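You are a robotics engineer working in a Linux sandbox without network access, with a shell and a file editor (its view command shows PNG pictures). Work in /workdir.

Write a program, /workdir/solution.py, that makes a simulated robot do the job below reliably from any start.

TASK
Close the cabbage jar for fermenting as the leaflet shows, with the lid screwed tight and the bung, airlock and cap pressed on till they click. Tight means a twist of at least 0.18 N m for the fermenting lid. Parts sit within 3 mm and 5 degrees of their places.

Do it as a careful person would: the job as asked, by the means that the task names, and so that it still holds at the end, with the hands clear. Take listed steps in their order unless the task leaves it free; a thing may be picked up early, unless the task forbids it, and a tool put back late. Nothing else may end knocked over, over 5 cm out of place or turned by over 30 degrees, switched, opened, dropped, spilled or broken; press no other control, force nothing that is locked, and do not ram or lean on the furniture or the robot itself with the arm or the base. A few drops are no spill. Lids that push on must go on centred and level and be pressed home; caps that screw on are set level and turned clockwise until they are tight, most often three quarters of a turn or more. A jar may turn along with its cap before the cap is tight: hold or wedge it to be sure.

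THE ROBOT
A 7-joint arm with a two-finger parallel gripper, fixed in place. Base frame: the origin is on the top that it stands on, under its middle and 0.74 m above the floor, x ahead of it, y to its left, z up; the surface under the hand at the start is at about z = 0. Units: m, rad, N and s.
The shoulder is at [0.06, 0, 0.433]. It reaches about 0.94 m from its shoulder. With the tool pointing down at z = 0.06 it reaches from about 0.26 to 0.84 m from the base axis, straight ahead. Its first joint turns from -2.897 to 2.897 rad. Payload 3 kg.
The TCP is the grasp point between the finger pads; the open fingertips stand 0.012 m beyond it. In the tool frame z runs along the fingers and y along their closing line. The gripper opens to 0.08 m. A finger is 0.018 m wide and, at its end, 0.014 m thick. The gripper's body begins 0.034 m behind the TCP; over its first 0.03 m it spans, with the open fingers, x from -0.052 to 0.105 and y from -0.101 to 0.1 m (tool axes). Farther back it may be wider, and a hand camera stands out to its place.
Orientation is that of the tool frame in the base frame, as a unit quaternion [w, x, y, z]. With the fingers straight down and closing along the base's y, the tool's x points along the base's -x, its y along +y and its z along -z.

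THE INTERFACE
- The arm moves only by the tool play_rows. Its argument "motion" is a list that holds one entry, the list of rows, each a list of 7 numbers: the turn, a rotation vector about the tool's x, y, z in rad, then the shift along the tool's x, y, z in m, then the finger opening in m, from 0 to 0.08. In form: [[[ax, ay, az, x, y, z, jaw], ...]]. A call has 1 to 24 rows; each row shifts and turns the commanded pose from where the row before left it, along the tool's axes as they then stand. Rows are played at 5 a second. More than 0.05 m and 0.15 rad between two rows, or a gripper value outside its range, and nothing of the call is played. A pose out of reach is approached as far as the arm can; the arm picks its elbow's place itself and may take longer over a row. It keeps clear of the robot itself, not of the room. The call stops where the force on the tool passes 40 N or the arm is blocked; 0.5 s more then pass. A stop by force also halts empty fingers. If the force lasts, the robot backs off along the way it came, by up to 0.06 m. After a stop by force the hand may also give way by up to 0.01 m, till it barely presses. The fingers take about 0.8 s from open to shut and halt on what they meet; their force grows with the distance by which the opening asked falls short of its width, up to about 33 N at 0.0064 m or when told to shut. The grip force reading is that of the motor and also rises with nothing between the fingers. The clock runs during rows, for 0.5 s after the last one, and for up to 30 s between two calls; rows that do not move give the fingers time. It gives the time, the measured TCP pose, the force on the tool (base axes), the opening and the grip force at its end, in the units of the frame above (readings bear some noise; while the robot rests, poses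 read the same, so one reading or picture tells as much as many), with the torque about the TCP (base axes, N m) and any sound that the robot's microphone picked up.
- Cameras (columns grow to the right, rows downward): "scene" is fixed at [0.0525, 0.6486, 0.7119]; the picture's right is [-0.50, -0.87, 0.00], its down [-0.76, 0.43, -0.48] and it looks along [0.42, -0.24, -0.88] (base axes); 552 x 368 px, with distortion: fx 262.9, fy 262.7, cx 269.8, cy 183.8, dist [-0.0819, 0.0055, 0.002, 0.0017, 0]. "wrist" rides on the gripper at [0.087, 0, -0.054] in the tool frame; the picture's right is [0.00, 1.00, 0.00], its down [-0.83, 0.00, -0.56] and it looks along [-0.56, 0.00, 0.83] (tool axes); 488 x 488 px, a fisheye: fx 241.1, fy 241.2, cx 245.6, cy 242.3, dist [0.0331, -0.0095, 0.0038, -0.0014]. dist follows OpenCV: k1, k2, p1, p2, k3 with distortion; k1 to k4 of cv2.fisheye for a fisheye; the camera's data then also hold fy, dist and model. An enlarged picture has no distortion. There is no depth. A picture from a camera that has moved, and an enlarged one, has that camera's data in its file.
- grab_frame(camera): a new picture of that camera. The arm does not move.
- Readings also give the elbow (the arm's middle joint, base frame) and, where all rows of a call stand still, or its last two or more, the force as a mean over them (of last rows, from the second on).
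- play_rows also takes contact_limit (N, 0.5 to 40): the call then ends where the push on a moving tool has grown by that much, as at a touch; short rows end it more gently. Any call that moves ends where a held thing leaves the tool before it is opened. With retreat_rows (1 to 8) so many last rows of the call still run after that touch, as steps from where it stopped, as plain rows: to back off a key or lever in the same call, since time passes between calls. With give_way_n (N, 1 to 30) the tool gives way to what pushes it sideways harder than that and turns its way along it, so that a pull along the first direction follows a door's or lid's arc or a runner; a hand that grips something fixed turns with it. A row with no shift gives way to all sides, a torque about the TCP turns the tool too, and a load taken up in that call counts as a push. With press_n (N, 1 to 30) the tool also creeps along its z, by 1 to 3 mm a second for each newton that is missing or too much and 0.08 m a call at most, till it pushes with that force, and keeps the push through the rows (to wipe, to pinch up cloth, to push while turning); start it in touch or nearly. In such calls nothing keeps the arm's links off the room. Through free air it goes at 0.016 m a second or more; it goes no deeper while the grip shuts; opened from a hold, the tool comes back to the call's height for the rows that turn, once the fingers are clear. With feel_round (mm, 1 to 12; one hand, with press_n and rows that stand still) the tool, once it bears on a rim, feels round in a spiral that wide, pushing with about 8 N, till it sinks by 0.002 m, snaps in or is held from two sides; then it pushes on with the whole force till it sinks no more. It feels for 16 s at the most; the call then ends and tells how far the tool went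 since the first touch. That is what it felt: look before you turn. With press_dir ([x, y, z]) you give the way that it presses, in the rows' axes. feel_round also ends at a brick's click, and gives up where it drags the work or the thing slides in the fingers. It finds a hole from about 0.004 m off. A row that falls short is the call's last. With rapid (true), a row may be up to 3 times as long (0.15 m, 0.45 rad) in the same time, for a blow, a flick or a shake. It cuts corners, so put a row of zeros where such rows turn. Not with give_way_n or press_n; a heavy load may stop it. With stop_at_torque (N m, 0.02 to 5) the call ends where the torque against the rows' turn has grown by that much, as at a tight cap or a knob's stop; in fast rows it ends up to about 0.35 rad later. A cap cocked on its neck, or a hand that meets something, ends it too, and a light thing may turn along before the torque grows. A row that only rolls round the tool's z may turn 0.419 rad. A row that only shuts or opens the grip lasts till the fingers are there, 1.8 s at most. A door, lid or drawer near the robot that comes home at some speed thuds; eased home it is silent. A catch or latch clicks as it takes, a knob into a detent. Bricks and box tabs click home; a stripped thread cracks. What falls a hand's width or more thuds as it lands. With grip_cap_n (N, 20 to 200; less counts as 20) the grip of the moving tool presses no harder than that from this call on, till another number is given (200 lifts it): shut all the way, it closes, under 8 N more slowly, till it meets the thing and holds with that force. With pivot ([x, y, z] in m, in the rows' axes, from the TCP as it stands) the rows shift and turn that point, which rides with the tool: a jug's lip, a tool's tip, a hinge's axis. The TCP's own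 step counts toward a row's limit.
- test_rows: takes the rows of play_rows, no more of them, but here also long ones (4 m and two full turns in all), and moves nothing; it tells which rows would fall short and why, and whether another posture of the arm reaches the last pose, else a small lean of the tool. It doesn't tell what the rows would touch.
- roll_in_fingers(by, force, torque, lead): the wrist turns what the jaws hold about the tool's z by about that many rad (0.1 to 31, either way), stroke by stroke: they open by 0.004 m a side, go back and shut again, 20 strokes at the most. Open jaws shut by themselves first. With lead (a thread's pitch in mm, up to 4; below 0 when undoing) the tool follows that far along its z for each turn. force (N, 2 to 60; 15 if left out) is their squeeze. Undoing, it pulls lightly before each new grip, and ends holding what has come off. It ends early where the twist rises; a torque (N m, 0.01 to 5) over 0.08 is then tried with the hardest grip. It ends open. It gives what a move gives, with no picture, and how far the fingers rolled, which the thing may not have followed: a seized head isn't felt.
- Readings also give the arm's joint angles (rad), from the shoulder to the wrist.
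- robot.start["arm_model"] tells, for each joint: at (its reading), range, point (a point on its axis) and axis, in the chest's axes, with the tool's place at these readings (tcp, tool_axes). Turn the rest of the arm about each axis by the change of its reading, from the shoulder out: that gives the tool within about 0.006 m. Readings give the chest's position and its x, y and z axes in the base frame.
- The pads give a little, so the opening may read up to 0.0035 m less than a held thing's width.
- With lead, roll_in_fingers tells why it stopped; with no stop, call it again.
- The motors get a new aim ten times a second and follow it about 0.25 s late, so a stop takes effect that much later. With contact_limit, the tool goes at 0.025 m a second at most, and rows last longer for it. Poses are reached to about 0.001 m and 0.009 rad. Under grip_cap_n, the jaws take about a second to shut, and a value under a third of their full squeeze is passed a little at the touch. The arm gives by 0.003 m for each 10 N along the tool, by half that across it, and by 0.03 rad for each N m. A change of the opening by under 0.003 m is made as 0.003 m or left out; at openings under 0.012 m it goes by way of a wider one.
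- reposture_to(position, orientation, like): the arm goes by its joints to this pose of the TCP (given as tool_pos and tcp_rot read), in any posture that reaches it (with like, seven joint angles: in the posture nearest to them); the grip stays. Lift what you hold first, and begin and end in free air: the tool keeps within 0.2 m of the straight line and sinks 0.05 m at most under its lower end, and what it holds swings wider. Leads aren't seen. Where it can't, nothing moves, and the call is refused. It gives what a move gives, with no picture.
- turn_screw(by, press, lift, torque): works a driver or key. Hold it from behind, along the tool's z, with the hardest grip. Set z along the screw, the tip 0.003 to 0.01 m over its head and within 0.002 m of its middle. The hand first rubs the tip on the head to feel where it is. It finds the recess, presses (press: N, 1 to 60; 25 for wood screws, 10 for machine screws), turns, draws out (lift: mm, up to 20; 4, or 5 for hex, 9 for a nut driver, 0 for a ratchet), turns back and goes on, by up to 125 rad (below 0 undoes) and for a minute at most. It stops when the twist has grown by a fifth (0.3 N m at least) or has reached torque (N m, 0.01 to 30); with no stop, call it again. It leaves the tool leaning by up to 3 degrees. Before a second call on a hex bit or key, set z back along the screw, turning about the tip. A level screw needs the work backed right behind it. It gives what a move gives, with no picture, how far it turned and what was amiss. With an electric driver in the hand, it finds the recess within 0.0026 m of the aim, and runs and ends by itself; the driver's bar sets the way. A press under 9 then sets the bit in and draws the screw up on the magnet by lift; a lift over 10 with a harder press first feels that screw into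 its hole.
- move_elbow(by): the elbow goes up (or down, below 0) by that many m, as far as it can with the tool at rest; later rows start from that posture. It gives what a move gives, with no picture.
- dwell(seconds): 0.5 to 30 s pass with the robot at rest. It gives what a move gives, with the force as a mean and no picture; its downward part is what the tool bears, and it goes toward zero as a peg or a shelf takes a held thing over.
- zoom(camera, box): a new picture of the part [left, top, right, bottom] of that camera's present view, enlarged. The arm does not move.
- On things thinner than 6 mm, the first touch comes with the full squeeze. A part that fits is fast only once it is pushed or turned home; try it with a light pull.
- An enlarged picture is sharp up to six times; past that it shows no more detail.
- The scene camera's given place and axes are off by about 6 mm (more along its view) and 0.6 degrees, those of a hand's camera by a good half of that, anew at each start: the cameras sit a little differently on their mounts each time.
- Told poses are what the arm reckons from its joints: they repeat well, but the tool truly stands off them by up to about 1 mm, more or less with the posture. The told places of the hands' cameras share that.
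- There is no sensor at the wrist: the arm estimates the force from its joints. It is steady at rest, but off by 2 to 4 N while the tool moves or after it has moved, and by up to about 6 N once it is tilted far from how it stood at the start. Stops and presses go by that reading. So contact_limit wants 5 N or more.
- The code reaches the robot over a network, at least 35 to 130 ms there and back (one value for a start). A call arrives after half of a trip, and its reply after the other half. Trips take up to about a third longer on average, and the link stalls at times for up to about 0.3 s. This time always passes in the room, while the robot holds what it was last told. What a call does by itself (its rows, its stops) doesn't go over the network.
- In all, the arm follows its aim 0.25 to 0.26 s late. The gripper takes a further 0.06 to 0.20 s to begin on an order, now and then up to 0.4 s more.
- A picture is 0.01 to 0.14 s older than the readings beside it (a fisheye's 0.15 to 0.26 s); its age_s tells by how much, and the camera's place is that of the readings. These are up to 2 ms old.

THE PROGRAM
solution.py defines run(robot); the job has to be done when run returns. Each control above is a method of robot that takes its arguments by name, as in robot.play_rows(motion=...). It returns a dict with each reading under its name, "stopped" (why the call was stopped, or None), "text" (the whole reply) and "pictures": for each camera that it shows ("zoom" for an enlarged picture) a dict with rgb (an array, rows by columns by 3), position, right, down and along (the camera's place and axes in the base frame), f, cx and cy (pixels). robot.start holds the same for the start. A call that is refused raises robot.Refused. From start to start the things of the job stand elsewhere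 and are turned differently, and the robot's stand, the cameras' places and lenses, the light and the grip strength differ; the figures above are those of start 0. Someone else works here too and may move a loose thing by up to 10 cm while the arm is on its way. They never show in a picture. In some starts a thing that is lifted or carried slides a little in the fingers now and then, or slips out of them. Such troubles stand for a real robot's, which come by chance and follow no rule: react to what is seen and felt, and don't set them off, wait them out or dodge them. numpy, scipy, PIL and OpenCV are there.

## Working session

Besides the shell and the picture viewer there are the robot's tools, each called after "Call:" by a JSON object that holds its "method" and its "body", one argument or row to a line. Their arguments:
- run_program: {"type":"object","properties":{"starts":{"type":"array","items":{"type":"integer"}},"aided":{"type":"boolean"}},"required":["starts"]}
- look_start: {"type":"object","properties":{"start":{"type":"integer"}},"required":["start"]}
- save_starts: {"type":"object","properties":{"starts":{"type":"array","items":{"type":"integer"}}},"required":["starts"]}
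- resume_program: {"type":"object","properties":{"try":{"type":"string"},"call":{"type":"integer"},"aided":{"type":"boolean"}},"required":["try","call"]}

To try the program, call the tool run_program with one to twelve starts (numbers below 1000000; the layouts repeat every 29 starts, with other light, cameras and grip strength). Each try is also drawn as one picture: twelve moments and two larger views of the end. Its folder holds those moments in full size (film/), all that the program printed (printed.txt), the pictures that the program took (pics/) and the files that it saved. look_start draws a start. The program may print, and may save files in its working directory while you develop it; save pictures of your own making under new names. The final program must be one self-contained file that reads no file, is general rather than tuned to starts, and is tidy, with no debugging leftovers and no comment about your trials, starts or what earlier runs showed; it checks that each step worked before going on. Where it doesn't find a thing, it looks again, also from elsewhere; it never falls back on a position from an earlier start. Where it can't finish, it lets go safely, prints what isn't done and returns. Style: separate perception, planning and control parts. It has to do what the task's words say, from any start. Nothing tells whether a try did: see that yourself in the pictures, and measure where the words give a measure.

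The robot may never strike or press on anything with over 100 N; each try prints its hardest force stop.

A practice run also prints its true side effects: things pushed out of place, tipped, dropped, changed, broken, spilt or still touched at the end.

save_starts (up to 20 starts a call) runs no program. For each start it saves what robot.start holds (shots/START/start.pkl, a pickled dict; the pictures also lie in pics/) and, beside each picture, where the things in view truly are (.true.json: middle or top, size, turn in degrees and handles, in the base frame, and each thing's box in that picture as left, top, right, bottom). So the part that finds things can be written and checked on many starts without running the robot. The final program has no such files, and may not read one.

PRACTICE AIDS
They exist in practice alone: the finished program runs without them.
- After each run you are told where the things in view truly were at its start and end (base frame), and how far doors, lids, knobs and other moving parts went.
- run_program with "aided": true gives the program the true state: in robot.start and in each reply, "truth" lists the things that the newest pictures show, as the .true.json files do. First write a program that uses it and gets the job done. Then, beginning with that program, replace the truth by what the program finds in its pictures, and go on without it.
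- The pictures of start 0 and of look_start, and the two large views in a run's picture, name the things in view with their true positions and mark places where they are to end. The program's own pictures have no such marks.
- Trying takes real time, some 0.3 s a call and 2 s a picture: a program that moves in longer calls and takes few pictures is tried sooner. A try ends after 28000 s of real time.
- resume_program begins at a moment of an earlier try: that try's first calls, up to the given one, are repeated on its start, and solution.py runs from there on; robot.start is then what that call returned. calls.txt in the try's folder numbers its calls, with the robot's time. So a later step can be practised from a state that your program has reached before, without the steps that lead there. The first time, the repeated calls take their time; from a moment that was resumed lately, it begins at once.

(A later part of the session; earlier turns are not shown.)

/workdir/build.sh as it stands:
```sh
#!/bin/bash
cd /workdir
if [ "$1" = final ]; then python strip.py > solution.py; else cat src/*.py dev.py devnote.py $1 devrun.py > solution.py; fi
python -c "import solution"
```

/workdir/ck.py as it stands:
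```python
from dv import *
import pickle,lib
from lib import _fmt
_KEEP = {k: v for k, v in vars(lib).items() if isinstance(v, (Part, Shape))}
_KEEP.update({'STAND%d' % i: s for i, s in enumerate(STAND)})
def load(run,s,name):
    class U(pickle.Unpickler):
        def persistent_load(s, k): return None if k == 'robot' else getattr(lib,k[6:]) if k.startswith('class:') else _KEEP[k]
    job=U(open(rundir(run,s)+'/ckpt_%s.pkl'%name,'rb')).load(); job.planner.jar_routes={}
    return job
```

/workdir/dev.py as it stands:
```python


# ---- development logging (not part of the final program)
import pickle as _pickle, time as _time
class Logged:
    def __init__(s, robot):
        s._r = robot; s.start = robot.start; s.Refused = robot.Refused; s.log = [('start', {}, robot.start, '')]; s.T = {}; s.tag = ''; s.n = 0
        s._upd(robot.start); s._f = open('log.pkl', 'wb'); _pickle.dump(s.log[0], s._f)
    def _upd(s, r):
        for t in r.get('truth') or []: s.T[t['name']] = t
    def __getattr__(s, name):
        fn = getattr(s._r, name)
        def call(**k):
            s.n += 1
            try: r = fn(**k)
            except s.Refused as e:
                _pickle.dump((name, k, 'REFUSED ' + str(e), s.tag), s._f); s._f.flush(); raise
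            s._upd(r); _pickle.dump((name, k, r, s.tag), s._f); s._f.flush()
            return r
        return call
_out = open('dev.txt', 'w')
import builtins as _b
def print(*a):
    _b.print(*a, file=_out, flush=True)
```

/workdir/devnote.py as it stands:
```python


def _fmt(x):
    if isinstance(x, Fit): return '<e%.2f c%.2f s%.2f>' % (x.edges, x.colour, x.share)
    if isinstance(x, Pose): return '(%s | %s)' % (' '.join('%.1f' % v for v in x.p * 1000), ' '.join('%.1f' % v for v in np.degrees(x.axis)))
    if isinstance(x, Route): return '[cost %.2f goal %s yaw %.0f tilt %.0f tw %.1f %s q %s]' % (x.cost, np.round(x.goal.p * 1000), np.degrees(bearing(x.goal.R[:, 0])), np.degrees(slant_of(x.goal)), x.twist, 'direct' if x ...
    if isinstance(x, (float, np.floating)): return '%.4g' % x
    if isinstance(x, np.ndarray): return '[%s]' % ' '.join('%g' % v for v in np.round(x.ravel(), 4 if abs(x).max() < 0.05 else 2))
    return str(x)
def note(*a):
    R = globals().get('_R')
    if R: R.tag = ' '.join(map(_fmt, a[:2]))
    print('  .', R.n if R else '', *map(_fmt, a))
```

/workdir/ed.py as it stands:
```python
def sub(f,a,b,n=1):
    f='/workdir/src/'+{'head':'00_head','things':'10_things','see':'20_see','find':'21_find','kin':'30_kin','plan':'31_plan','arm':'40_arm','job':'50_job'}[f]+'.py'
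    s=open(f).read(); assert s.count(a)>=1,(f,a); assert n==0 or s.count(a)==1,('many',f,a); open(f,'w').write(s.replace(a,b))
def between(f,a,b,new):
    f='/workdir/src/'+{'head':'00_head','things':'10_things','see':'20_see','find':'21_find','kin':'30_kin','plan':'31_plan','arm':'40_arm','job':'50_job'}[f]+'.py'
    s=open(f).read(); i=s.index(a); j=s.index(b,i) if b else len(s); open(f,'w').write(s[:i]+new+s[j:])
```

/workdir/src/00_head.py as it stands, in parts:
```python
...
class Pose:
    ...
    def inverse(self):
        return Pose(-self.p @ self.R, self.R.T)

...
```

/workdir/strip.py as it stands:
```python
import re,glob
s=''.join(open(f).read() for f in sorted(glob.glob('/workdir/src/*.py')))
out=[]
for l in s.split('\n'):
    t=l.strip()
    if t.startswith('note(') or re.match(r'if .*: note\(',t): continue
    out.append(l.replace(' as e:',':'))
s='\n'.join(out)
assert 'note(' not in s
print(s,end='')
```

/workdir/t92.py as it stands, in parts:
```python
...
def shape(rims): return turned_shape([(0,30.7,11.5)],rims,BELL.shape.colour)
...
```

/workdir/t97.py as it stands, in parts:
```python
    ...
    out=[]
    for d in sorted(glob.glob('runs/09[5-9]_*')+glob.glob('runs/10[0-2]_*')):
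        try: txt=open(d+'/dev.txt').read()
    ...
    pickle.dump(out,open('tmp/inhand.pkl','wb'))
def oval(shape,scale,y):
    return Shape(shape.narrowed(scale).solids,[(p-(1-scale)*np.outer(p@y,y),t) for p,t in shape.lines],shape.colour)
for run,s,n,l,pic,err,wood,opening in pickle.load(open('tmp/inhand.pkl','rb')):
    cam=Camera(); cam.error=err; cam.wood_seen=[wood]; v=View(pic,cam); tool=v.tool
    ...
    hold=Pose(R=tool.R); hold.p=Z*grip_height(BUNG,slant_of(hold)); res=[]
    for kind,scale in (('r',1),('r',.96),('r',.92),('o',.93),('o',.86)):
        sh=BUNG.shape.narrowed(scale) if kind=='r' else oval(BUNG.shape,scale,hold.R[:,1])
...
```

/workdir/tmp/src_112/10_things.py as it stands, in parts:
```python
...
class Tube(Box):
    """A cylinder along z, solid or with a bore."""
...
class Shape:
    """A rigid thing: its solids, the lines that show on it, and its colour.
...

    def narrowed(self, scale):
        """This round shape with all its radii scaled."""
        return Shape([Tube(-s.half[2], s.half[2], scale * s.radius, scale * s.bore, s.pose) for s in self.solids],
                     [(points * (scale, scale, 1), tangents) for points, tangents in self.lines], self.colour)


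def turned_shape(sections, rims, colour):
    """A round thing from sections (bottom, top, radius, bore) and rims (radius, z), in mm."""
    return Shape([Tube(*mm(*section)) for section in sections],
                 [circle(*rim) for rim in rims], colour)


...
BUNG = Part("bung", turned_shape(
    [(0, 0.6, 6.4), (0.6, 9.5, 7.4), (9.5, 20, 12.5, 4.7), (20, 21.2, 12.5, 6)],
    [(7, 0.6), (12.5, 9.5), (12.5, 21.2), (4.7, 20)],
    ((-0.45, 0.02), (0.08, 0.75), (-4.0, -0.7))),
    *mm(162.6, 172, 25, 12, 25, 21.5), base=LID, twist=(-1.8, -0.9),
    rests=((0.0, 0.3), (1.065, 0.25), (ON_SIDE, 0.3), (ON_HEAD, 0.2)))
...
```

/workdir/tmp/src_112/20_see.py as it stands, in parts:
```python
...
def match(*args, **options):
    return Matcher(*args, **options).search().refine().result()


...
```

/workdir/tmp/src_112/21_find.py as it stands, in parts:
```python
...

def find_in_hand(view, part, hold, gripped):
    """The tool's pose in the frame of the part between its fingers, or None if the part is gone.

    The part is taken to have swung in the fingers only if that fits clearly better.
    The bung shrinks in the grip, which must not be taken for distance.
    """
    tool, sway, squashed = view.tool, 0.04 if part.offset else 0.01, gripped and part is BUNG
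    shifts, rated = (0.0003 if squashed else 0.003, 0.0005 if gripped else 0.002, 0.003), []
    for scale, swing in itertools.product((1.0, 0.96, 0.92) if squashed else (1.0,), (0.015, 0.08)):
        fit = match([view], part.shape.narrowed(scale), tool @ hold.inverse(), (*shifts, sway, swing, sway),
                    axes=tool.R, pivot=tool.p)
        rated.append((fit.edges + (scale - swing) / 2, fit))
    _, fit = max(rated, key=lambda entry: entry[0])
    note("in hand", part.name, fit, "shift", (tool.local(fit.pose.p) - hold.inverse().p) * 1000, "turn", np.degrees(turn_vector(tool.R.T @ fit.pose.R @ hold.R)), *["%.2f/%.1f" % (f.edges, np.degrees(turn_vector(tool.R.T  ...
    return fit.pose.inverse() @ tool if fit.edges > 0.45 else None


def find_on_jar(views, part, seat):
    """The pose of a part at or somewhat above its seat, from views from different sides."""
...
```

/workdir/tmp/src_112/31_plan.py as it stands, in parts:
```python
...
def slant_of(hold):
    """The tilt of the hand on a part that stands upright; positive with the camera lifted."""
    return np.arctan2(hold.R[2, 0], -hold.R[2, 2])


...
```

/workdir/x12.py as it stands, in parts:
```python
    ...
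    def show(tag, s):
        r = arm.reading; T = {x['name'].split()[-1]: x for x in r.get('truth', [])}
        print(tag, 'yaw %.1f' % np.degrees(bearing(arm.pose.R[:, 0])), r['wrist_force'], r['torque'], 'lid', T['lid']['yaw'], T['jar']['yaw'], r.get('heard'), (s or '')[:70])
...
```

```bash
cd /workdir && python - <<'EOF'
from ed import *
between('things', '    def narrowed(self, scale):', '\n\ndef turned_shape', '''    def squashed(self, line, along, across):
        """This round shape, scaled along a line at right angles to its axis, and across that line."""
        stretch = np.diag((across, across, 1)) + (along - across) * np.outer(line, line)
        return Shape([Tube(-s.half[2], s.half[2], along * s.radius, along * s.bore, s.pose) for s in self.solids],
                     [(points @ stretch, tangents) for points, tangents in self.lines], self.colour)
''')
between('find', 'def find_in_hand(', '    note("in hand"', '''def find_in_hand(view, part, hold, gripped):
    """The tool's pose in the frame of the part between its fingers, or None if the part is gone.

    The part is taken to have swung in the fingers only if that fits clearly better. The bung gives
    in the grip, which must not be taken for distance, and it is so dark that few of its edges show.
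    """
    tool, sway, soft = view.tool, 0.04 if part.offset else 0.01, gripped and part is BUNG
    shifts, rated = (0.0003 if soft else 0.003, 0.0005 if gripped else 0.002, 0.003), []
    scales = ((1.0, 1.0), (0.96, 0.96), (0.94, 0.99), (0.89, 0.99)) if soft else ((1.0, 1.0),)
    for (along, across), swing in itertools.product(scales, (0.015, 0.08)):
        fit = match([view], part.shape.squashed(hold.R[:, 1], along, across), tool @ hold.inverse(),
                    (*shifts, sway, swing, sway), axes=tool.R, pivot=tool.p)
        rated.append((fit.edges + (across - swing) / 2, fit))
    _, fit = max(rated, key=lambda entry: entry[0])
''')
sub('find','if fit.edges > 0.45 else None\n\n\ndef find_on_jar','if fit.edges > (0.35 if part is BUNG else 0.45) else None\n\n\ndef find_on_jar')
s=open('t97.py').read()
s=s.replace("glob.glob('runs/09[5-9]_*')","glob.glob('runs/06[34]_*')+glob.glob('runs/072_start63')+glob.glob('runs/09[5-9]_*')")
a=s.index('def oval'); b=s.index('for run,s,n,l'); s=s[:a]+s[b:]
a=s.index("    for kind,scale"); s=s[:a]+"""    N=[]; lib.note=lambda *a: N.append(a)
    h=find_in_hand(v,BUNG,hold,True); a=N[0]
    print(s,n,'%.1f'%(opening*1000),'%3d'%np.degrees(slant_of(hold)),lib._fmt(a[2]),np.round(a[4],1),'%.1f'%a[6][1],'' if h else 'NONE',*a[7:])
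"""
open('t97.py','w').write(s)
EOF
rm tmp/inhand.pkl; python t97.py 2>&1 | cut -c1-170 | head -110
```

```text
10 302 21.6  11 <e0.76 c0.62 s0.89> [-0.3  0.5 -0.5] -0.3  0.57/0.3 0.55/0.5 0.57/-0.4 0.58/-0.6 0.61/0.0 0.61/0.0 0.76/-0.3 0.74/-0.3
10 318 41.1  13 <e0.80 c0.89 s1.00> [ 0.4 -0.3  1.3] 0.2  0.80/0.2 0.80/0.3 0.39/0.5 0.38/3.3 0.47/0.4 0.47/0.7 0.39/0.5 0.37/1.1
11 232 24.4   0 <e0.84 c0.75 s0.92> [-0.1  0.1  0.5] -0.1  0.84/-0.1 0.84/-0.2 0.55/-0.4 0.55/-0.5 0.51/-0.3 0.55/-0.4 0.39/-0.0 0.34/3.8
11 248 41.1   0 <e0.83 c0.74 s1.00> [ 0.5 -0.8 -0.9] 0.3  0.83/0.3 0.83/0.3 0.49/-0.8 0.49/-1.3 0.47/0.3 0.47/0.5 0.40/0.3 0.39/0.6
2 225 23.0 -17 <e0.80 c0.97 s0.82> [-0.2  0.1 -0.5] -0.0  0.80/-0.0 0.80/-0.0 0.75/-0.7 0.74/-0.7 0.65/-0.3 0.65/-0.3 0.48/-0.4 0.42/2.4
2 241 41.4 -17 <e0.75 c0.73 s1.00> [0.5 0.7 3. ] -0.1  0.75/-0.1 0.75/-0.1 0.44/-0.6 0.47/-1.9 0.46/-0.7 0.45/-1.5 0.42/-0.4 0.41/-0.8
9 200 21.5   0 <e0.70 c0.96 s0.76> [0.3 0.1 0.2] -0.2  0.68/0.4 0.68/0.5 0.62/-0.6 0.63/-0.8 0.70/-0.2 0.70/-0.2 0.48/-0.1 0.48/-0.1
9 226 23.0   0 <e0.78 c0.92 s0.81> [0.1 0.1 2. ] 0.1  0.78/0.1 0.78/0.2 0.55/-0.3 0.57/-0.4 0.48/0.0 0.50/0.0 0.38/-0.0 0.37/5.8
29 207 24.4   0 <e0.83 c0.76 s0.89> [0.1 0.7 0. ] 0.4  0.83/0.4 0.82/0.6 0.51/0.3 0.53/0.5 0.57/0.5 0.56/0.8 0.40/0.4 0.40/0.6
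30 209 23.0   0 <e0.76 c0.94 s0.78> [-0.   0.1  1.5] -0.3  0.76/-0.3 0.76/-0.4 0.57/-0.4 0.57/-0.6 0.49/-0.1 0.49/-0.1 0.38/-0.3 0.38/-0.5
33 241 24.1   0 <e0.74 c0.89 s0.86> [-0.1  0.2  0.2] -0.2  0.74/-0.2 0.74/-0.2 0.48/-0.6 0.51/-1.2 0.48/-0.3 0.47/-0.1 0.32/0.2 0.28/3.9
33 257 40.6   0 <e0.75 c0.76 s1.00> [ 0.2  0.5 -0.8] 0.3  0.75/0.3 0.74/0.4 0.44/-0.6 0.45/-1.0 0.45/0.2 0.46/0.3 0.35/0.4 0.35/0.7
34 253 24.1   0 <e0.79 c0.87 s0.83> [-0.2  0.1  0. ] -0.0  0.79/-0.0 0.79/-0.0 0.57/-0.4 0.57/-0.6 0.44/-0.3 0.48/-0.4 0.40/-0.3 0.36/-0.4
34 269 41.4   0 <e0.58 c0.88 s1.00> [  0.    0.4 -10.5] -0.3  0.58/-0.3 0.59/-0.4 0.34/-0.2 0.36/-0.3 0.35/-0.3 0.36/-0.8 0.31/-0.3 0.31/-1.1
34 304 23.9  22 <e0.60 c0.59 s0.88> [-0.2  0.3 -1.6] -1.3  0.60/-1.3 0.60/-1.9 0.22/-0.1 0.33/9.2 0.26/-0.3 0.39/9.1 0.23/0.1 0.21/8.5
35 209 23.0   0 <e0.63 c0.87 s0.79> [-0.3  0.2  0.4] -0.5  0.63/-0.5 0.65/-0.5 0.46/-0.4 0.47/-0.7 0.41/-0.3 0.44/-0.5 0.30/-0.6 0.28/6.2
35 250 23.0   0 <e0.74 c0.87 s0.78> [-0.1  0.1  0. ] 0.7  0.74/0.7 0.74/0.8 0.70/-0.2 0.70/-0.3 0.62/0.2 0.62/0.3 0.47/0.2 0.45/0.2
35 266 40.6   5 <e0.82 c0.96 s1.00> [ 0.8  1.1 -5.5] 1.2  0.42/-0.5 0.42/-2.1 0.82/1.2 0.80/1.7 0.79/1.7 0.75/3.1 0.39/0.5 0.50/1.9
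35 296 23.0   0 <e0.78 c0.83 s0.77> [-0.5  0.2 -3.5] -1.2  0.78/-1.2 0.79/-1.6 0.58/-1.2 0.58/-1.7 0.54/-0.7 0.52/-1.0 0.37/-0.5 0.35/2.3
35 312 40.6   1 <e0.81 c0.69 s1.00> [-0.1 -0.2 -1.8] 0.4  0.81/0.4 0.81/0.5 0.59/-0.3 0.60/-0.3 0.56/0.6 0.56/0.8 0.39/0.7 0.40/1.2
36 224 22.3   0 <e0.79 c0.75 s0.82> [-0.2  0.2 -0.4] -0.0  0.54/0.5 0.57/0.9 0.68/-0.1 0.70/-0.2 0.79/-0.0 0.79/-0.0 0.78/-0.4 0.78/-0.5
36 255 22.3   0 <e0.69 c0.86 s0.80> [-0.3  0.3 -1.3] 0.2  0.47/0.3 0.33/-7.4 0.60/0.0 0.49/-3.2 0.69/0.2 0.57/-2.0 0.68/-0.2 0.68/-0.2
36 286 24.1   0 <e0.82 c0.86 s0.84> [-0.2  0.3 -0.2] -0.4  0.82/-0.4 0.82/-0.5 0.55/-0.2 0.54/-0.4 0.48/0.0 0.47/-0.3 0.39/-0.3 0.35/5.0
36 302 40.7   0 <e0.79 c0.71 s1.00> [ 0.4 -0.2 -1. ] 0.1  0.79/0.1 0.79/0.2 0.44/-0.1 0.45/-0.2 0.43/0.1 0.39/-0.6 0.34/-0.1 0.34/-0.8
37 242 23.5   0 <e0.82 c0.91 s0.82> [ 0.2  0.3 -0.5] -0.1  0.82/-0.1 0.82/-0.1 0.58/-0.6 0.53/-1.5 0.52/-0.4 0.50/-0.4 0.37/-0.5 0.37/2.5
37 258 22.4   0 <e0.88 c1.00 s0.74> [ 2.4  0.1 -2.6] 5.7  0.69/2.7 0.88/5.7 0.54/1.9 0.72/4.7 0.53/2.2 0.76/5.3 0.29/0.4 0.53/5.3
37 274 22.4  -5 <e0.87 c1.00 s0.73> [ 2.2  0.4 -4.4] 5.5  0.62/2.1 0.87/5.5 0.67/2.6 0.83/4.6 0.54/2.2 0.79/5.1 0.38/1.4 0.59/5.0
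37 290 22.4 -11 <e0.77 c0.89 s0.78> [-0.1  0.4 -5. ] -0.1  0.75/0.2 0.75/0.3 0.78/-0.4 0.80/-0.5 0.77/-0.1 0.73/-0.2 0.57/-0.0 0.59/-0.0
37 306 22.4 -11 <e0.79 c0.94 s0.75> [-0.2  0.3 -5.1] -0.5  0.76/0.2 0.78/0.2 0.79/-0.5 0.79/-0.6 0.74/-0.2 0.75/-0.4 0.60/-0.2 0.58/-0.2
37 322 22.4 -11 <e0.76 c0.96 s0.73> [-1.2  0.5 -4.8] -2.2  0.76/-2.2 0.79/-2.6 0.64/-2.3 0.74/-3.5 0.61/-1.8 0.72/-3.1 0.49/-0.5 0.56/-2.7
37 338 22.4  -9 <e0.85 c0.97 s0.73> [-0.1  0.3 -4.8] 0.5  0.85/0.5 0.83/0.5 0.77/-0.3 0.78/-0.3 0.74/0.0 0.75/0.1 0.57/0.2 0.57/0.3
37 354 22.4  -9 <e0.79 c0.97 s0.73> [-0.3  0.1 -4.7] 0.0  0.79/0.0 0.79/0.1 0.75/-0.4 0.76/-0.5 0.70/-0.1 0.71/-0.2 0.55/0.0 0.55/0.0
37 370 22.4  -9 <e0.79 c0.97 s0.73> [-0.4  0.4 -4.8] -0.4  0.79/-0.4 0.81/-0.4 0.74/-1.1 0.72/-1.3 0.74/-0.8 0.74/-1.0 0.53/-0.6 0.53/-0.8
37 386 22.4  -9 <e0.82 c0.97 s0.73> [-0.1  0.2 -4.8] 0.4  0.82/0.4 0.82/0.5 0.77/-0.2 0.77/-0.3 0.74/0.0 0.76/0.1 0.58/0.2 0.57/0.2
37 431 24.2   0 <e0.77 c0.83 s0.87> [0.3 0.2 0.2] 0.0  0.77/0.0 0.77/0.1 0.51/0.0 0.48/0.1 0.50/0.3 0.48/0.5 0.36/0.0 0.33/6.3
37 447 40.7   0 <e0.76 c0.77 s1.00> [-0.   0.2 -0.9] 0.4  0.76/0.4 0.77/0.4 0.56/-0.3 0.54/-0.5 0.45/0.4 0.48/0.6 0.38/0.5 0.38/0.7
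63 247 23.8   0 <e0.64 c0.91 s0.82> [-0.2  0.2 -0.6] 0.2  0.64/0.2 0.64/0.3 0.54/-0.6 0.55/-0.8 0.47/-0.1 0.49/-0.1 0.34/-0.3 0.34/-0.3
63 263 22.5   0 <e0.22 c0.21 s1.00> [-0.2 -0.1  2.8] -0.3 NONE 0.17/-0.2 0.17/-0.5 0.23/-1.3 0.23/-2.7 0.22/-0.6 0.25/-1.1 0.22/-0.3 0.23/-0.9
63 343 23.0   0 <e0.84 c0.85 s0.80> [-0.1  0.1  0.9] 0.1  0.84/0.1 0.84/0.1 0.70/-0.8 0.69/-1.0 0.66/-0.3 0.66/-0.3 0.45/-0.3 0.32/6.3
63 356 40.5   0 <e0.75 c0.77 s1.00> [-0.2  0.3  3.9] 0.4  0.75/0.4 0.75/0.6 0.76/0.2 0.76/0.2 0.53/0.6 0.53/1.0 0.35/0.6 0.35/1.2
121 235 22.9   0 <e0.84 c1.00 s0.76> [-0.2  0.2 -0.7] -0.1  0.84/-0.1 0.84/-0.1 0.70/-1.1 0.70/-1.3 0.66/-0.5 0.65/-0.6 0.54/-0.5 0.33/4.6
121 247 23.5   0 <e0.75 c0.63 s0.78> [ 0.4  0.2 -1.1] 0.4  0.75/0.4 0.75/0.4 0.57/-1.1 0.57/-1.4 0.53/-0.1 0.54/-0.2 0.43/-0.4 0.35/0.3
122 212 23.0   0 <e0.49 c0.91 s0.79> [-0.3  0.4 -0.1] -0.0  0.49/-0.0 0.49/-0.0 0.42/-0.1 0.43/-0.3 0.42/0.1 0.42/0.3 0.22/0.1 0.23/3.0
122 224 23.4   0 <e0.43 c0.53 s0.79> [ 0.3  0.4 -0.4] 0.2  0.43/0.2 0.43/0.4 0.27/-0.0 0.28/-0.4 0.26/-0.2 0.25/-0.4 0.24/-0.1 0.24/-0.2
122 251 23.4   0 <e0.46 c0.59 s0.80> [ 0.2  0.3 -0.5] 0.3  0.46/0.3 0.46/0.5 0.32/-0.1 0.31/-0.2 0.31/-0.2 0.32/0.2 0.23/0.3 0.22/-1.1
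123 214 24.1   0 <e0.66 c0.80 s0.87> [-0.1  0.4 -0.1] 1.0  0.66/1.0 0.58/-1.2 0.63/-0.2 0.63/-0.2 0.52/0.6 0.54/0.7 0.38/0.2 0.38/0.2
123 227 23.8   0 <e0.59 c0.63 s0.81> [ 0.4  0.4 -0.3] 1.3  0.59/1.3 0.60/1.4 0.55/0.0 0.56/0.1 0.45/0.8 0.45/1.2 0.30/0.3 0.34/1.5
124 202 24.2   0 <e0.83 c0.83 s0.86> [-0.   0.2  0. ] -0.5  0.83/-0.5 0.83/-0.6 0.48/-0.7 0.52/-1.4 0.50/-0.3 0.51/-0.6 0.39/-0.3 0.37/3.3
125 202 22.9   0 <e0.83 c0.95 s0.77> [-0.4  0.2 -0.7] -0.6  0.83/-0.6 0.83/-0.7 0.65/-1.1 0.67/-1.4 0.57/-0.7 0.59/-1.1 0.42/-0.6 0.37/0.9
126 246 22.3  11 <e0.74 c0.68 s0.94> [ 0.4  0.4 -1.1] 0.0  0.55/0.2 0.56/0.2 0.60/-0.3 0.60/-0.4 0.67/-0.1 0.67/-0.1 0.74/0.0 0.74/0.0
126 258 24.8  11 <e0.74 c0.70 s0.92> [ 0.1  0.3 -1.1] -0.0  0.74/-0.0 0.74/-0.1 0.45/-1.2 0.47/-1.7 0.47/-0.7 0.46/-0.1 0.37/-0.5 0.37/-1.4
127 229 24.3   0 <e0.83 c0.72 s0.88> [ 0.1  0.3 -0.7] 0.0  0.83/0.0 0.83/0.0 0.54/0.1 0.53/0.1 0.51/0.1 0.52/0.2 0.41/-0.1 0.35/6.7
127 241 24.7   0 <e0.70 c0.50 s0.91> [ 0.5  0.2 -1. ] 0.4  0.66/0.3 0.70/0.4 0.46/-0.3 0.48/-1.3 0.44/-0.3 0.43/-0.5 0.31/-0.6 0.38/-1.1
128 224 23.9   0 <e0.78 c0.81 s0.84> [ 0.1 -0.1  0.3] 0.4  0.78/0.4 0.78/0.5 0.51/0.1 0.51/0.2 0.47/0.4 0.49/0.6 0.37/0.2 0.31/3.0
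128 236 23.4   0 <e0.65 c0.60 s0.78> [ 0.4  0.1 -0.2] 0.4  0.65/0.4 0.65/0.6 0.41/-0.5 0.42/-1.0 0.46/-0.2 0.46/-0.4 0.28/-0.3 0.34/-0.6
129 207 24.0   0 <e0.60 c0.81 s0.83> [-0.1  0.2 -0.5] 0.3  0.60/0.3 0.60/0.3 0.48/-0.3 0.48/-0.5 0.45/0.1 0.43/0.1 0.30/-0.2 0.28/4.2
129 223 22.5   0 <e0.63 c0.92 s0.74> [ 4.2  0.2 -1.7] 10.0  0.36/0.2 0.63/10.0 0.25/-0.1 0.55/9.1 0.29/0.1 0.52/9.6 0.20/0.7 0.41/9.6
129 235 23.4 -10 <e0.55 c0.34 s0.77> [ 0.1  0.1 -3. ] 0.0  0.55/0.0 0.54/0.1 0.55/-0.6 0.50/-1.9 0.45/-0.3 0.45/-0.5 0.34/-0.6 0.34/-0.6
130 210 24.4   0 <e0.83 c0.88 s0.87> [-0.2  0.2  1. ] 0.1  0.83/0.1 0.83/0.1 0.59/-0.6 0.60/-0.9 0.60/-0.2 0.60/-0.2 0.43/-0.3 0.33/3.1
130 226 24.0   0 <e0.71 c0.89 s0.85> [2.  0.1 0. ] 5.5  0.56/1.5 0.71/5.5 0.47/1.5 0.57/4.4 0.38/1.1 0.59/5.0 0.24/0.9 0.41/4.8
130 238 24.8  -6 <e0.40 c0.38 s0.94> [ 0.2  0.  -1. ] 0.7  0.40/0.7 0.40/0.9 0.32/-0.3 0.33/-0.5 0.30/0.3 0.30/0.4 0.23/-0.2 0.23/-0.3
130 265 24.8   0 <e0.62 c0.49 s0.93> [ 0.   0.1 -0.3] 0.8  0.62/0.8 0.61/1.0 0.51/-0.3 0.52/-0.5 0.44/0.5 0.41/0.7 0.33/0.2 0.31/0.4
131 216 23.0   0 <e0.84 c0.99 s0.77> [-0.4  0.2  1.2] -0.8  0.84/-0.8 0.84/-0.9 0.62/-1.2 0.66/-1.9 0.60/-1.0 0.61/-1.2 0.42/-1.0 0.30/5.6
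131 228 23.5   0 <e0.74 c0.61 s0.81> [0.4 0.1 0.9] 0.2  0.74/0.2 0.74/0.3 0.49/-1.1 0.50/-1.7 0.47/-0.0 0.46/0.0 0.33/-0.5 0.35/0.3
132 239 24.3   0 <e0.73 c0.76 s0.91> [-0.4  0.2 -0.3] -0.0  0.73/-0.0 0.73/-0.0 0.58/-0.4 0.59/-1.0 0.53/-0.4 0.51/-0.4 0.39/-0.5 0.37/-0.6
132 251 24.6   0 <e0.56 c0.46 s0.91> [ 0.4  0.1 -0.7] 0.5  0.56/0.5 0.58/0.8 0.41/-0.0 0.41/-0.3 0.45/0.2 0.45/0.3 0.31/-0.1 0.31/-0.2
133 221 24.4   0 <e0.80 c0.70 s0.91> [ 0.3  0.5 -0.2] 0.3  0.80/0.3 0.80/0.3 0.49/0.0 0.46/3.3 0.50/0.2 0.49/0.3 0.35/0.2 0.31/9.1
133 233 24.6   0 <e0.71 c0.50 s0.93> [ 0.4  0.2 -0.4] 0.2  0.71/0.2 0.71/0.2 0.40/-0.5 0.39/-1.2 0.45/0.1 0.44/0.2 0.31/0.3 0.30/0.5
134 218 22.9  17 <e0.49 c0.77 s0.79> [0.3 0.2 0. ] 0.2  0.49/0.2 0.49/0.3 0.26/0.2 0.26/3.0 0.27/-0.0 0.31/3.3 0.26/0.3 0.24/2.8
134 230 23.5  16 <e0.59 c0.79 s0.84> [0.3 0.2 0.6] 0.2  0.59/0.2 0.59/0.3 0.28/-0.1 0.36/4.9 0.36/0.3 0.38/1.2 0.36/0.7 0.30/1.3
135 317 24.5  11 <e0.68 c0.64 s0.94> [-0.3  0.1  1.1] -0.2  0.68/-0.2 0.68/-0.3 0.39/-0.1 0.40/1.4 0.41/-0.2 0.32/5.5 0.36/0.1 0.36/0.1
135 329 24.7  11 <e0.65 c0.66 s0.98> [0.  0.2 0.9] 0.1  0.65/0.1 0.65/0.1 0.34/-0.1 0.40/-0.4 0.41/0.2 0.41/0.3 0.33/0.1 0.33/0.5
136 438 21.5 -17 <e0.23 c0.06 s0.86> [ 3.2  0.1 -0.4] 7.3 NONE 0.19/-0.1 0.20/1.6 0.21/0.6 0.19/1.7 0.19/0.7 0.18/1.9 0.15/-0.0 0.23/7.3
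136 486 22.9  17 <e0.80 c0.76 s0.78> [-0.4  0.2  2.8] -0.4  0.80/-0.4 0.80/-0.5 0.57/0.4 0.44/4.7 0.58/-0.6 0.60/-0.9 0.37/0.1 0.29/7.1
137 274 23.7   0 <e0.83 c0.88 s0.80> [-0.1  0.3 -0.5] -0.2  0.83/-0.2 0.82/-0.3 0.62/-0.8 0.57/-1.5 0.62/-0.4 0.62/-0.5 0.39/-0.5 0.30/5.3
137 286 23.9   0 <e0.67 c0.57 s0.83> [ 0.5  0.2 -0.1] 0.3  0.67/0.3 0.67/0.3 0.42/-0.9 0.45/-1.5 0.46/0.1 0.46/0.1 0.32/-0.4 0.32/0.4
138 313 21.2  17 <e0.11 c0.05 s0.93> [ 0.  -0.1  7.3] 0.0 NONE 0.06/-0.1 0.09/2.6 0.11/0.3 0.12/0.7 0.11/-0.2 0.14/2.6 0.11/0.0 0.13/4.1
138 394 20.8  17 <e0.63 c0.72 s0.79> [ 0.5  0.2 -1.9] 0.1  0.39/0.3 0.43/-15.5 0.46/0.2 0.35/-6.9 0.56/0.3 0.46/-6.9 0.63/0.1 0.63/0.2
138 407 23.4  22 <e0.62 c0.77 s0.79> [ 0.5  0.3 -0.6] 0.2  0.62/0.2 0.62/0.3 0.22/-0.2 0.26/5.9 0.30/0.3 0.27/6.0 0.25/0.5 0.27/7.2
139 301 21.8   5 <e0.53 c0.85 s0.80> [0.1 0.3 0.1] -0.9  0.50/-0.7 0.50/-0.9 0.52/-0.8 0.51/-1.2 0.53/-0.9 0.52/-1.1 0.32/-0.5 0.32/-1.0
139 313 23.5   6 <e0.54 c0.67 s0.82> [ 0.3  0.5 -0.7] 0.1  0.54/0.1 0.54/0.2 0.34/-1.0 0.37/-2.4 0.34/-0.1 0.34/-0.2 0.21/-0.5 0.24/-2.9
140 205 24.3 -11 <e0.65 c0.86 s0.89> [-0.3 -0.   0. ] 0.1  0.65/0.1 0.65/0.1 0.53/-0.3 0.52/-0.4 0.47/0.0 0.48/-0.0 0.35/0.0 0.34/3.9
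141 228 23.0   0 <e0.81 c0.94 s0.78> [-0.2  0.2 -0.5] -0.4  0.81/-0.4 0.81/-0.5 0.53/-0.5 0.54/-0.7 0.48/-0.2 0.51/-0.4 0.44/-0.1 0.39/2.9
141 240 23.6   0 <e0.71 c0.64 s0.79> [ 0.4  0.1 -1. ] 0.5  0.71/0.5 0.70/0.6 0.50/-0.6 0.50/-1.0 0.52/0.2 0.53/0.3 0.38/0.0 0.38/0.0
142 220 24.4 -22 <e0.74 c0.90 s0.91> [ 0.   0.5 -0.8] -0.4  0.74/-0.4 0.74/-0.5 0.53/-0.8 0.54/-1.3 0.48/-0.5 0.53/-0.6 0.41/-0.2 0.41/-1.3
142 234 23.5 -21 <e0.48 c0.44 s0.80> [-2.  -0.1 -1.7] -4.8  0.27/0.0 0.48/-4.8 0.25/-0.3 0.34/-4.7 0.26/-0.1 0.32/-4.5 0.30/-0.1 0.32/-0.2
143 213 23.0   0 <e0.64 c0.94 s0.77> [-0.2  0.3  0.9] 0.2  0.64/0.2 0.64/0.2 0.52/-0.6 0.52/-0.8 0.42/-0.3 0.42/-0.3 0.29/0.6 0.28/-0.3
143 229 22.6   0 <e0.58 c1.00 s0.76> [-0.5  0.   0.1] -0.9  0.58/-0.9 0.58/-1.2 0.41/-0.9 0.43/-1.5 0.39/-0.9 0.38/-1.1 0.25/-0.6 0.26/-1.1
143 241 23.6   0 <e0.61 c0.64 s0.80> [ 0.5  0.3 -0.4] 0.3  0.61/0.3 0.61/0.4 0.40/-0.8 0.42/-1.5 0.38/0.0 0.44/-0.4 0.29/0.3 0.30/0.5
144 227 23.8   0 <e0.77 c0.89 s0.82> [-0.   0.2  0.6] 0.5  0.77/0.5 0.77/0.6 0.69/-0.2 0.70/-0.3 0.60/0.5 0.57/0.4 0.40/0.1 0.40/0.1
144 243 23.0   0 <e0.79 c0.91 s0.79> [-0.4  0.6 -0.1] -0.3  0.79/-0.3 0.79/-0.4 0.70/-1.2 0.68/-1.5 0.56/-0.3 0.56/-0.8 0.39/-0.6 0.39/-0.8
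144 255 23.8   0 <e0.68 c0.63 s0.85> [0.3 0.3 0.5] 0.4  0.68/0.4 0.68/0.5 0.45/-0.2 0.44/-0.4 0.47/0.2 0.47/0.3 0.33/0.4 0.33/0.8
165 300 24.2  17 <e0.74 c0.68 s0.88> [-0.4  0.   0.5] 0.6  0.74/0.6 0.74/0.7 0.69/-0.4 0.48/5.1 0.48/0.7 0.46/6.3 0.34/0.5 0.25/5.5
165 312 23.7  16 <e0.75 c0.82 s0.84> [-0.1  0.1  0.3] 0.7  0.75/0.7 0.77/1.0 0.71/-0.3 0.61/3.6 0.55/0.5 0.59/1.1 0.42/1.1 0.39/1.7
1003 221 24.5   0 <e0.64 c0.72 s0.91> [ 0.   0.2 -0.1] 0.2  0.64/0.2 0.64/0.2 0.46/-0.1 0.47/-0.2 0.45/0.2 0.42/0.1 0.29/-0.1 0.28/7.6
1016 246 22.9   0 <e0.52 c0.98 s0.76> [-0.2  0.1 -0.3] -0.1  0.52/-0.1 0.51/-0.6 0.37/0.1 0.38/-0.2 0.37/-0.1 0.37/-0.1 0.26/0.0 0.26/6.7
1021 215 21.6   0 <e0.51 c0.97 s0.76> [-0.3  0.2 -0.7] -0.5  0.37/0.1 0.31/-4.1 0.48/-0.7 0.48/-1.2 0.51/-0.5 0.51/-0.6 0.40/-0.3 0.38/-0.5
1021 231 22.4   0 <e0.53 c0.96 s0.73> [-1.3  0.2 -1.2] -3.1  0.53/-3.1 0.53/-4.0 0.30/-0.2 0.37/-3.6 0.32/-0.1 0.35/-3.9 0.25/0.4 0.28/3.7
1021 243 23.3   4 <e0.46 c0.77 s0.77> [ 0.4  0.1 -1.7] 0.0  0.46/0.0 0.46/0.0 0.24/-0.4 0.35/-2.4 0.26/-0.7 0.27/-1.2 0.20/-0.3 0.23/-0.2
1034 277 24.3  11 <e0.77 c0.72 s0.92> [-0.1  0.3  0.8] -0.2  0.77/-0.2 0.77/-0.2 0.55/-1.0 0.52/-1.5 0.44/-0.1 0.44/-0.1 0.34/0.3 0.34/0.6
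1034 289 24.6  11 <e0.67 c0.54 s0.93> [0.2 0.1 0.7] 0.1  0.67/0.1 0.67/0.2 0.37/-1.5 0.41/-2.4 0.39/0.0 0.38/-3.1 0.29/0.3 0.32/0.4
1047 230 23.9  -5 <e0.74 c0.94 s0.83> [-0.3  0.2 -0.3] 0.2  0.74/0.2 0.74/0.3 0.65/0.7 0.66/1.2 0.55/0.2 0.54/0.3 0.46/0.5 0.47/0.5
193 271 24.4  11 <e0.72 c0.69 s0.91> [-0.1  0.2  0.3] -0.1  0.72/-0.1 0.72/-0.1 0.42/-0.1 0.35/2.1 0.42/-0.0 0.44/-0.0 0.34/0.3 0.28/1.2
193 283 24.8  11 <e0.69 c0.60 s0.93> [-0.   0.3  0.3] -0.1  0.69/-0.1 0.69/-0.3 0.34/-0.0 0.33/0.5 0.40/-0.2 0.39/-0.2 0.32/-0.1 0.32/-0.2
193193 207 24.3 -11 <e0.71 c0.81 s0.92> [0.1 0.4 0.8] -0.1  0.71/-0.1 0.70/-0.1 0.51/-0.8 0.52/-1.0 0.44/-0.3 0.44/-0.3 0.30/-0.3 0.31/2.7
194 330 24.1  17 <e0.68 c0.57 s0.87> [-0.2  0.3 -0.6] 0.2  0.68/0.2 0.69/0.2 0.45/-0.8 0.45/4.2 0.42/0.1 0.43/6.7 0.32/0.3 0.32/0.8
194 342 23.7  17 <e0.77 c0.74 s0.85> [ 0.3  0.4 -0.9] 0.8  0.77/0.8 0.78/1.0 0.45/-1.0 0.49/3.6 0.45/0.4 0.48/0.7 0.37/0.7 0.39/1.6
196 304 24.1  17 <e0.56 c0.60 s0.86> [ 0.2  0.1 -0.8] -0.1  0.56/-0.1 0.56/-0.1 0.24/-0.5 0.35/6.0 0.33/-0.1 0.30/2.5 0.25/0.2 0.30/3.2
196 320 22.9  17 <e0.46 c0.67 s0.76> [ 1.  -0.1 -1.5] 1.6  0.46/1.6 0.46/2.2 0.24/-0.6 0.22/4.7 0.25/0.7 0.21/4.9 0.19/0.6 0.22/4.0
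196 352 20.6  17 <e0.42 c0.58 s0.78> [ 0.2 -0.1 -0.9] -0.1  0.20/0.1 0.31/-12.5 0.30/-1.0 0.29/-7.6 0.32/-0.2 0.35/-7.5 0.42/-0.1 0.42/-0.2
```

```bash
cd /workdir && ./build.sh && cp -r src tmp/src_123
```

```text
(no output)
```

Call:
{"method": "run_program", "body": {
  "starts": [193,194,196,201,202]
}}

```text
start 193: the program ran to its end; ended at 763 s after 461 calls; force stops 0; side effects: none; picture: runs/123_start193/film.png
truly, at the start (base frame, m): follower disc middle [0.252, 0.162, 0.025], turned -16.0 degrees; stoneware weight middle [0.306, 0.336, 0.02], turned 130.0 degrees; rim seal middle [0.358, 0.111, 0.006], turned -36.0 degrees; airlock bell middle [0.43, -0.055, 0.016], turned -44.0 degrees; fermenting lid middle [0.56, 0.218, 0.021], turned -171.0 degrees; rubber bung middle [0.202, -0.117, 0.011], turned 105.0 degrees; airlock middle [-0.001, -0.393, 0.017], turned 117.0 degrees; airlock cap middle [0.298, -0.163, 0.008], turned -101.0 degrees; leaflet middle [0.589, -0.217, 0.133], turned -141.0 degrees; cabbage jar middle [0.329, -0.032, 0.079], turned -135.0 degrees
truly, at the end (base frame, m): follower disc middle [0.33, -0.031, 0.119], turned -51.0 degrees; stoneware weight middle [0.33, -0.032, 0.119], turned 110.0 degrees; airlock bell middle [0.33, -0.03, 0.217], turned 1.0 degrees; fermenting lid middle [0.329, -0.032, 0.151], turned -2.0 degrees; rubber bung middle [0.329, -0.032, 0.173], turned 173.0 degrees; airlock middle [0.329, -0.032, 0.207], turned -15.0 degrees; airlock cap middle [0.33, -0.032, 0.243], turned 49.0 degrees; cabbage jar middle [0.329, -0.032, 0.079], turned -139.0 degrees; leaflet middle [0.589, -0.217, 0.133], turned -141.0 degrees
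The jar is closed.

start 194: the program ran to its end; ended at 886 s after 520 calls; force stops 0; side effects: none; picture: runs/123_start194/film.png
truly, at the start (base frame, m): follower disc middle [0.654, 0.151, 0.025], turned -137.0 degrees; stoneware weight middle [0.221, 0.058, 0.02], turned 19.0 degrees; rim seal middle [0.433, -0.024, 0.006], turned -118.0 degrees; airlock bell middle [0.216, -0.186, 0.016], turned -117.0 degrees; fermenting lid middle [0.415, 0.154, 0.021], turned 142.0 degrees; rubber bung middle [0.194, -0.132, 0.011], turned -143.0 degrees; airlock middle [0.254, -0.223, 0.017], turned -131.0 degrees; airlock cap middle [-0.055, -0.216, 0.008], turned -129.0 degrees; leaflet middle [0.556, -0.196, 0.133], turned -146.0 degrees; cabbage jar middle [0.293, -0.067, 0.079], turned -135.0 degrees
truly, at the end (base frame, m): follower disc middle [0.294, -0.066, 0.119], turned 8.0 degrees; stoneware weight middle [0.294, -0.067, 0.119], turned -90.0 degrees; airlock bell middle [0.294, -0.067, 0.217], turned -22.0 degrees; fermenting lid middle [0.293, -0.067, 0.151], turned -50.0 degrees; rubber bung middle [0.293, -0.067, 0.173], turned -55.0 degrees; airlock middle [0.294, -0.067, 0.206], turned 3.0 degrees; airlock cap middle [0.294, -0.067, 0.243], turned -10.0 degrees; cabbage jar middle [0.293, -0.067, 0.079], turned -140.0 degrees; leaflet middle [0.556, -0.196, 0.133], turned -146.0 degrees
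The jar is closed.

start 196: the program ran to its end; ended at 793 s after 482 calls; force stops 0; side effects: none; picture: runs/123_start196/film.png
truly, at the start (base frame, m): follower disc middle [0.087, -0.155, 0.025], turned -173.0 degrees; stoneware weight middle [0.241, 0.044, 0.02], turned 54.0 degrees; rim seal middle [0.155, 0.301, 0.006], turned 8.0 degrees; airlock bell middle [0.247, -0.294, 0.016], turned 101.0 degrees; fermenting lid middle [0.343, 0.16, 0.021], turned -10.0 degrees; rubber bung middle [0.316, -0.372, 0.011], turned 96.0 degrees; airlock middle [0.119, -0.467, 0.017], turned 97.0 degrees; airlock cap middle [0.357, -0.257, 0.008], turned 163.0 degrees; cabbage jar middle [0.255, -0.14, 0.079], turned -90.0 degrees; drying block middle [0.24, -0.47, 0.011], turned -90.0 degrees; leaflet middle [0.559, -0.046, 0.133], turned -101.0 degrees
truly, at the end (base frame, m): airlock bell middle [0.255, -0.139, 0.217], turned 131.0 degrees; fermenting lid middle [0.255, -0.14, 0.151], turned 112.0 degrees; rubber bung middle [0.255, -0.14, 0.173], turned 18.0 degrees; airlock middle [0.255, -0.14, 0.206], turned -44.0 degrees; airlock cap middle [0.255, -0.14, 0.242], turned -122.0 degrees; cabbage jar middle [0.255, -0.14, 0.079], turned -95.0 degrees; leaflet middle [0.559, -0.046, 0.133], turned -101.0 degrees; drying block middle [0.24, -0.47, 0.011], turned -90.0 degrees
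The jar is closed.

start 201: the program ran to its end; ended at 709 s after 424 calls; force stops 0; side effects: none; picture: runs/123_start201/film.png
truly, at the start (base frame, m): follower disc middle [0.426, 0.306, 0.025], turned 30.0 degrees; stoneware weight middle [0.305, 0.25, 0.02], turned -153.0 degrees; rim seal middle [0.605, 0.475, 0.006], turned -135.0 degrees; airlock bell middle [0.259, -0.032, 0.016], turned -134.0 degrees; fermenting lid middle [0.558, 0.268, 0.021], turned 142.0 degrees; rubber bung middle [0.226, -0.204, 0.011], turned 72.0 degrees; airlock middle [0.317, -0.176, 0.017], turned -81.0 degrees; airlock cap middle [0.207, 0.152, 0.008], turned -87.0 degrees; leaflet middle [0.612, -0.08, 0.133], turned -131.0 degrees; cabbage jar middle [0.364, 0.074, 0.079], turned -135.0 degrees
truly, at the end (base frame, m): follower disc middle [0.364, 0.074, 0.119], turned 9.0 degrees; stoneware weight middle [0.364, 0.074, 0.119], turned -158.0 degrees; airlock bell middle [0.364, 0.076, 0.217], turned -150.0 degrees; fermenting lid middle [0.364, 0.074, 0.151], turned 84.0 degrees; rubber bung middle [0.364, 0.074, 0.173], turned -13.0 degrees; airlock middle [0.364, 0.075, 0.206], turned 16.0 degrees; airlock cap middle [0.364, 0.075, 0.243], turned -86.0 degrees; cabbage jar middle [0.364, 0.074, 0.079], turned -140.0 degrees; leaflet middle [0.612, -0.08, 0.133], turned -131.0 degrees
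rim seal: it slipped out of the fingers
bung: it slipped out of the fingers
The jar is closed.

start 202: the program ran to its end; ended at 763 s after 488 calls; force stops 0; side effects: none; picture: runs/123_start202/film.png
truly, at the start (base frame, m): follower disc middle [0.551, 0.328, 0.025], turned -135.0 degrees; stoneware weight middle [0.439, 0.488, 0.02], turned -62.0 degrees; rim seal middle [0.589, 0.581, 0.006], turned 124.0 degrees; airlock bell middle [0.32, 0.083, 0.016], turned -43.0 degrees; fermenting lid middle [0.303, 0.342, 0.021], turned 14.0 degrees; rubber bung middle [0.361, 0.111, 0.011], turned -136.0 degrees; airlock middle [0.338, 0.18, 0.017], turned 120.0 degrees; airlock cap middle [0.325, -0.096, 0.008], turned -85.0 degrees; leaflet middle [0.667, 0.167, 0.133], turned -132.0 degrees; cabbage jar middle [0.435, 0.216, 0.079], turned -135.0 degrees
truly, at the end (base frame, m): follower disc middle [0.435, 0.216, 0.119], turned -170.0 degrees; stoneware weight middle [0.435, 0.216, 0.119], turned 7.0 degrees; airlock bell middle [0.436, 0.215, 0.217], turned 94.0 degrees; fermenting lid middle [0.435, 0.216, 0.151], turned 62.0 degrees; rubber bung middle [0.435, 0.216, 0.173], turned 145.0 degrees; airlock middle [0.435, 0.216, 0.206], turned 15.0 degrees; airlock cap middle [0.435, 0.216, 0.243], turned -160.0 degrees; cabbage jar middle [0.435, 0.216, 0.079], turned -140.0 degrees; leaflet middle [0.667, 0.167, 0.133], turned -132.0 degrees
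airlock: it slipped out of the fingers
bell: the fingers shut to 17 mm, which is not the bell
The jar is closed.
```

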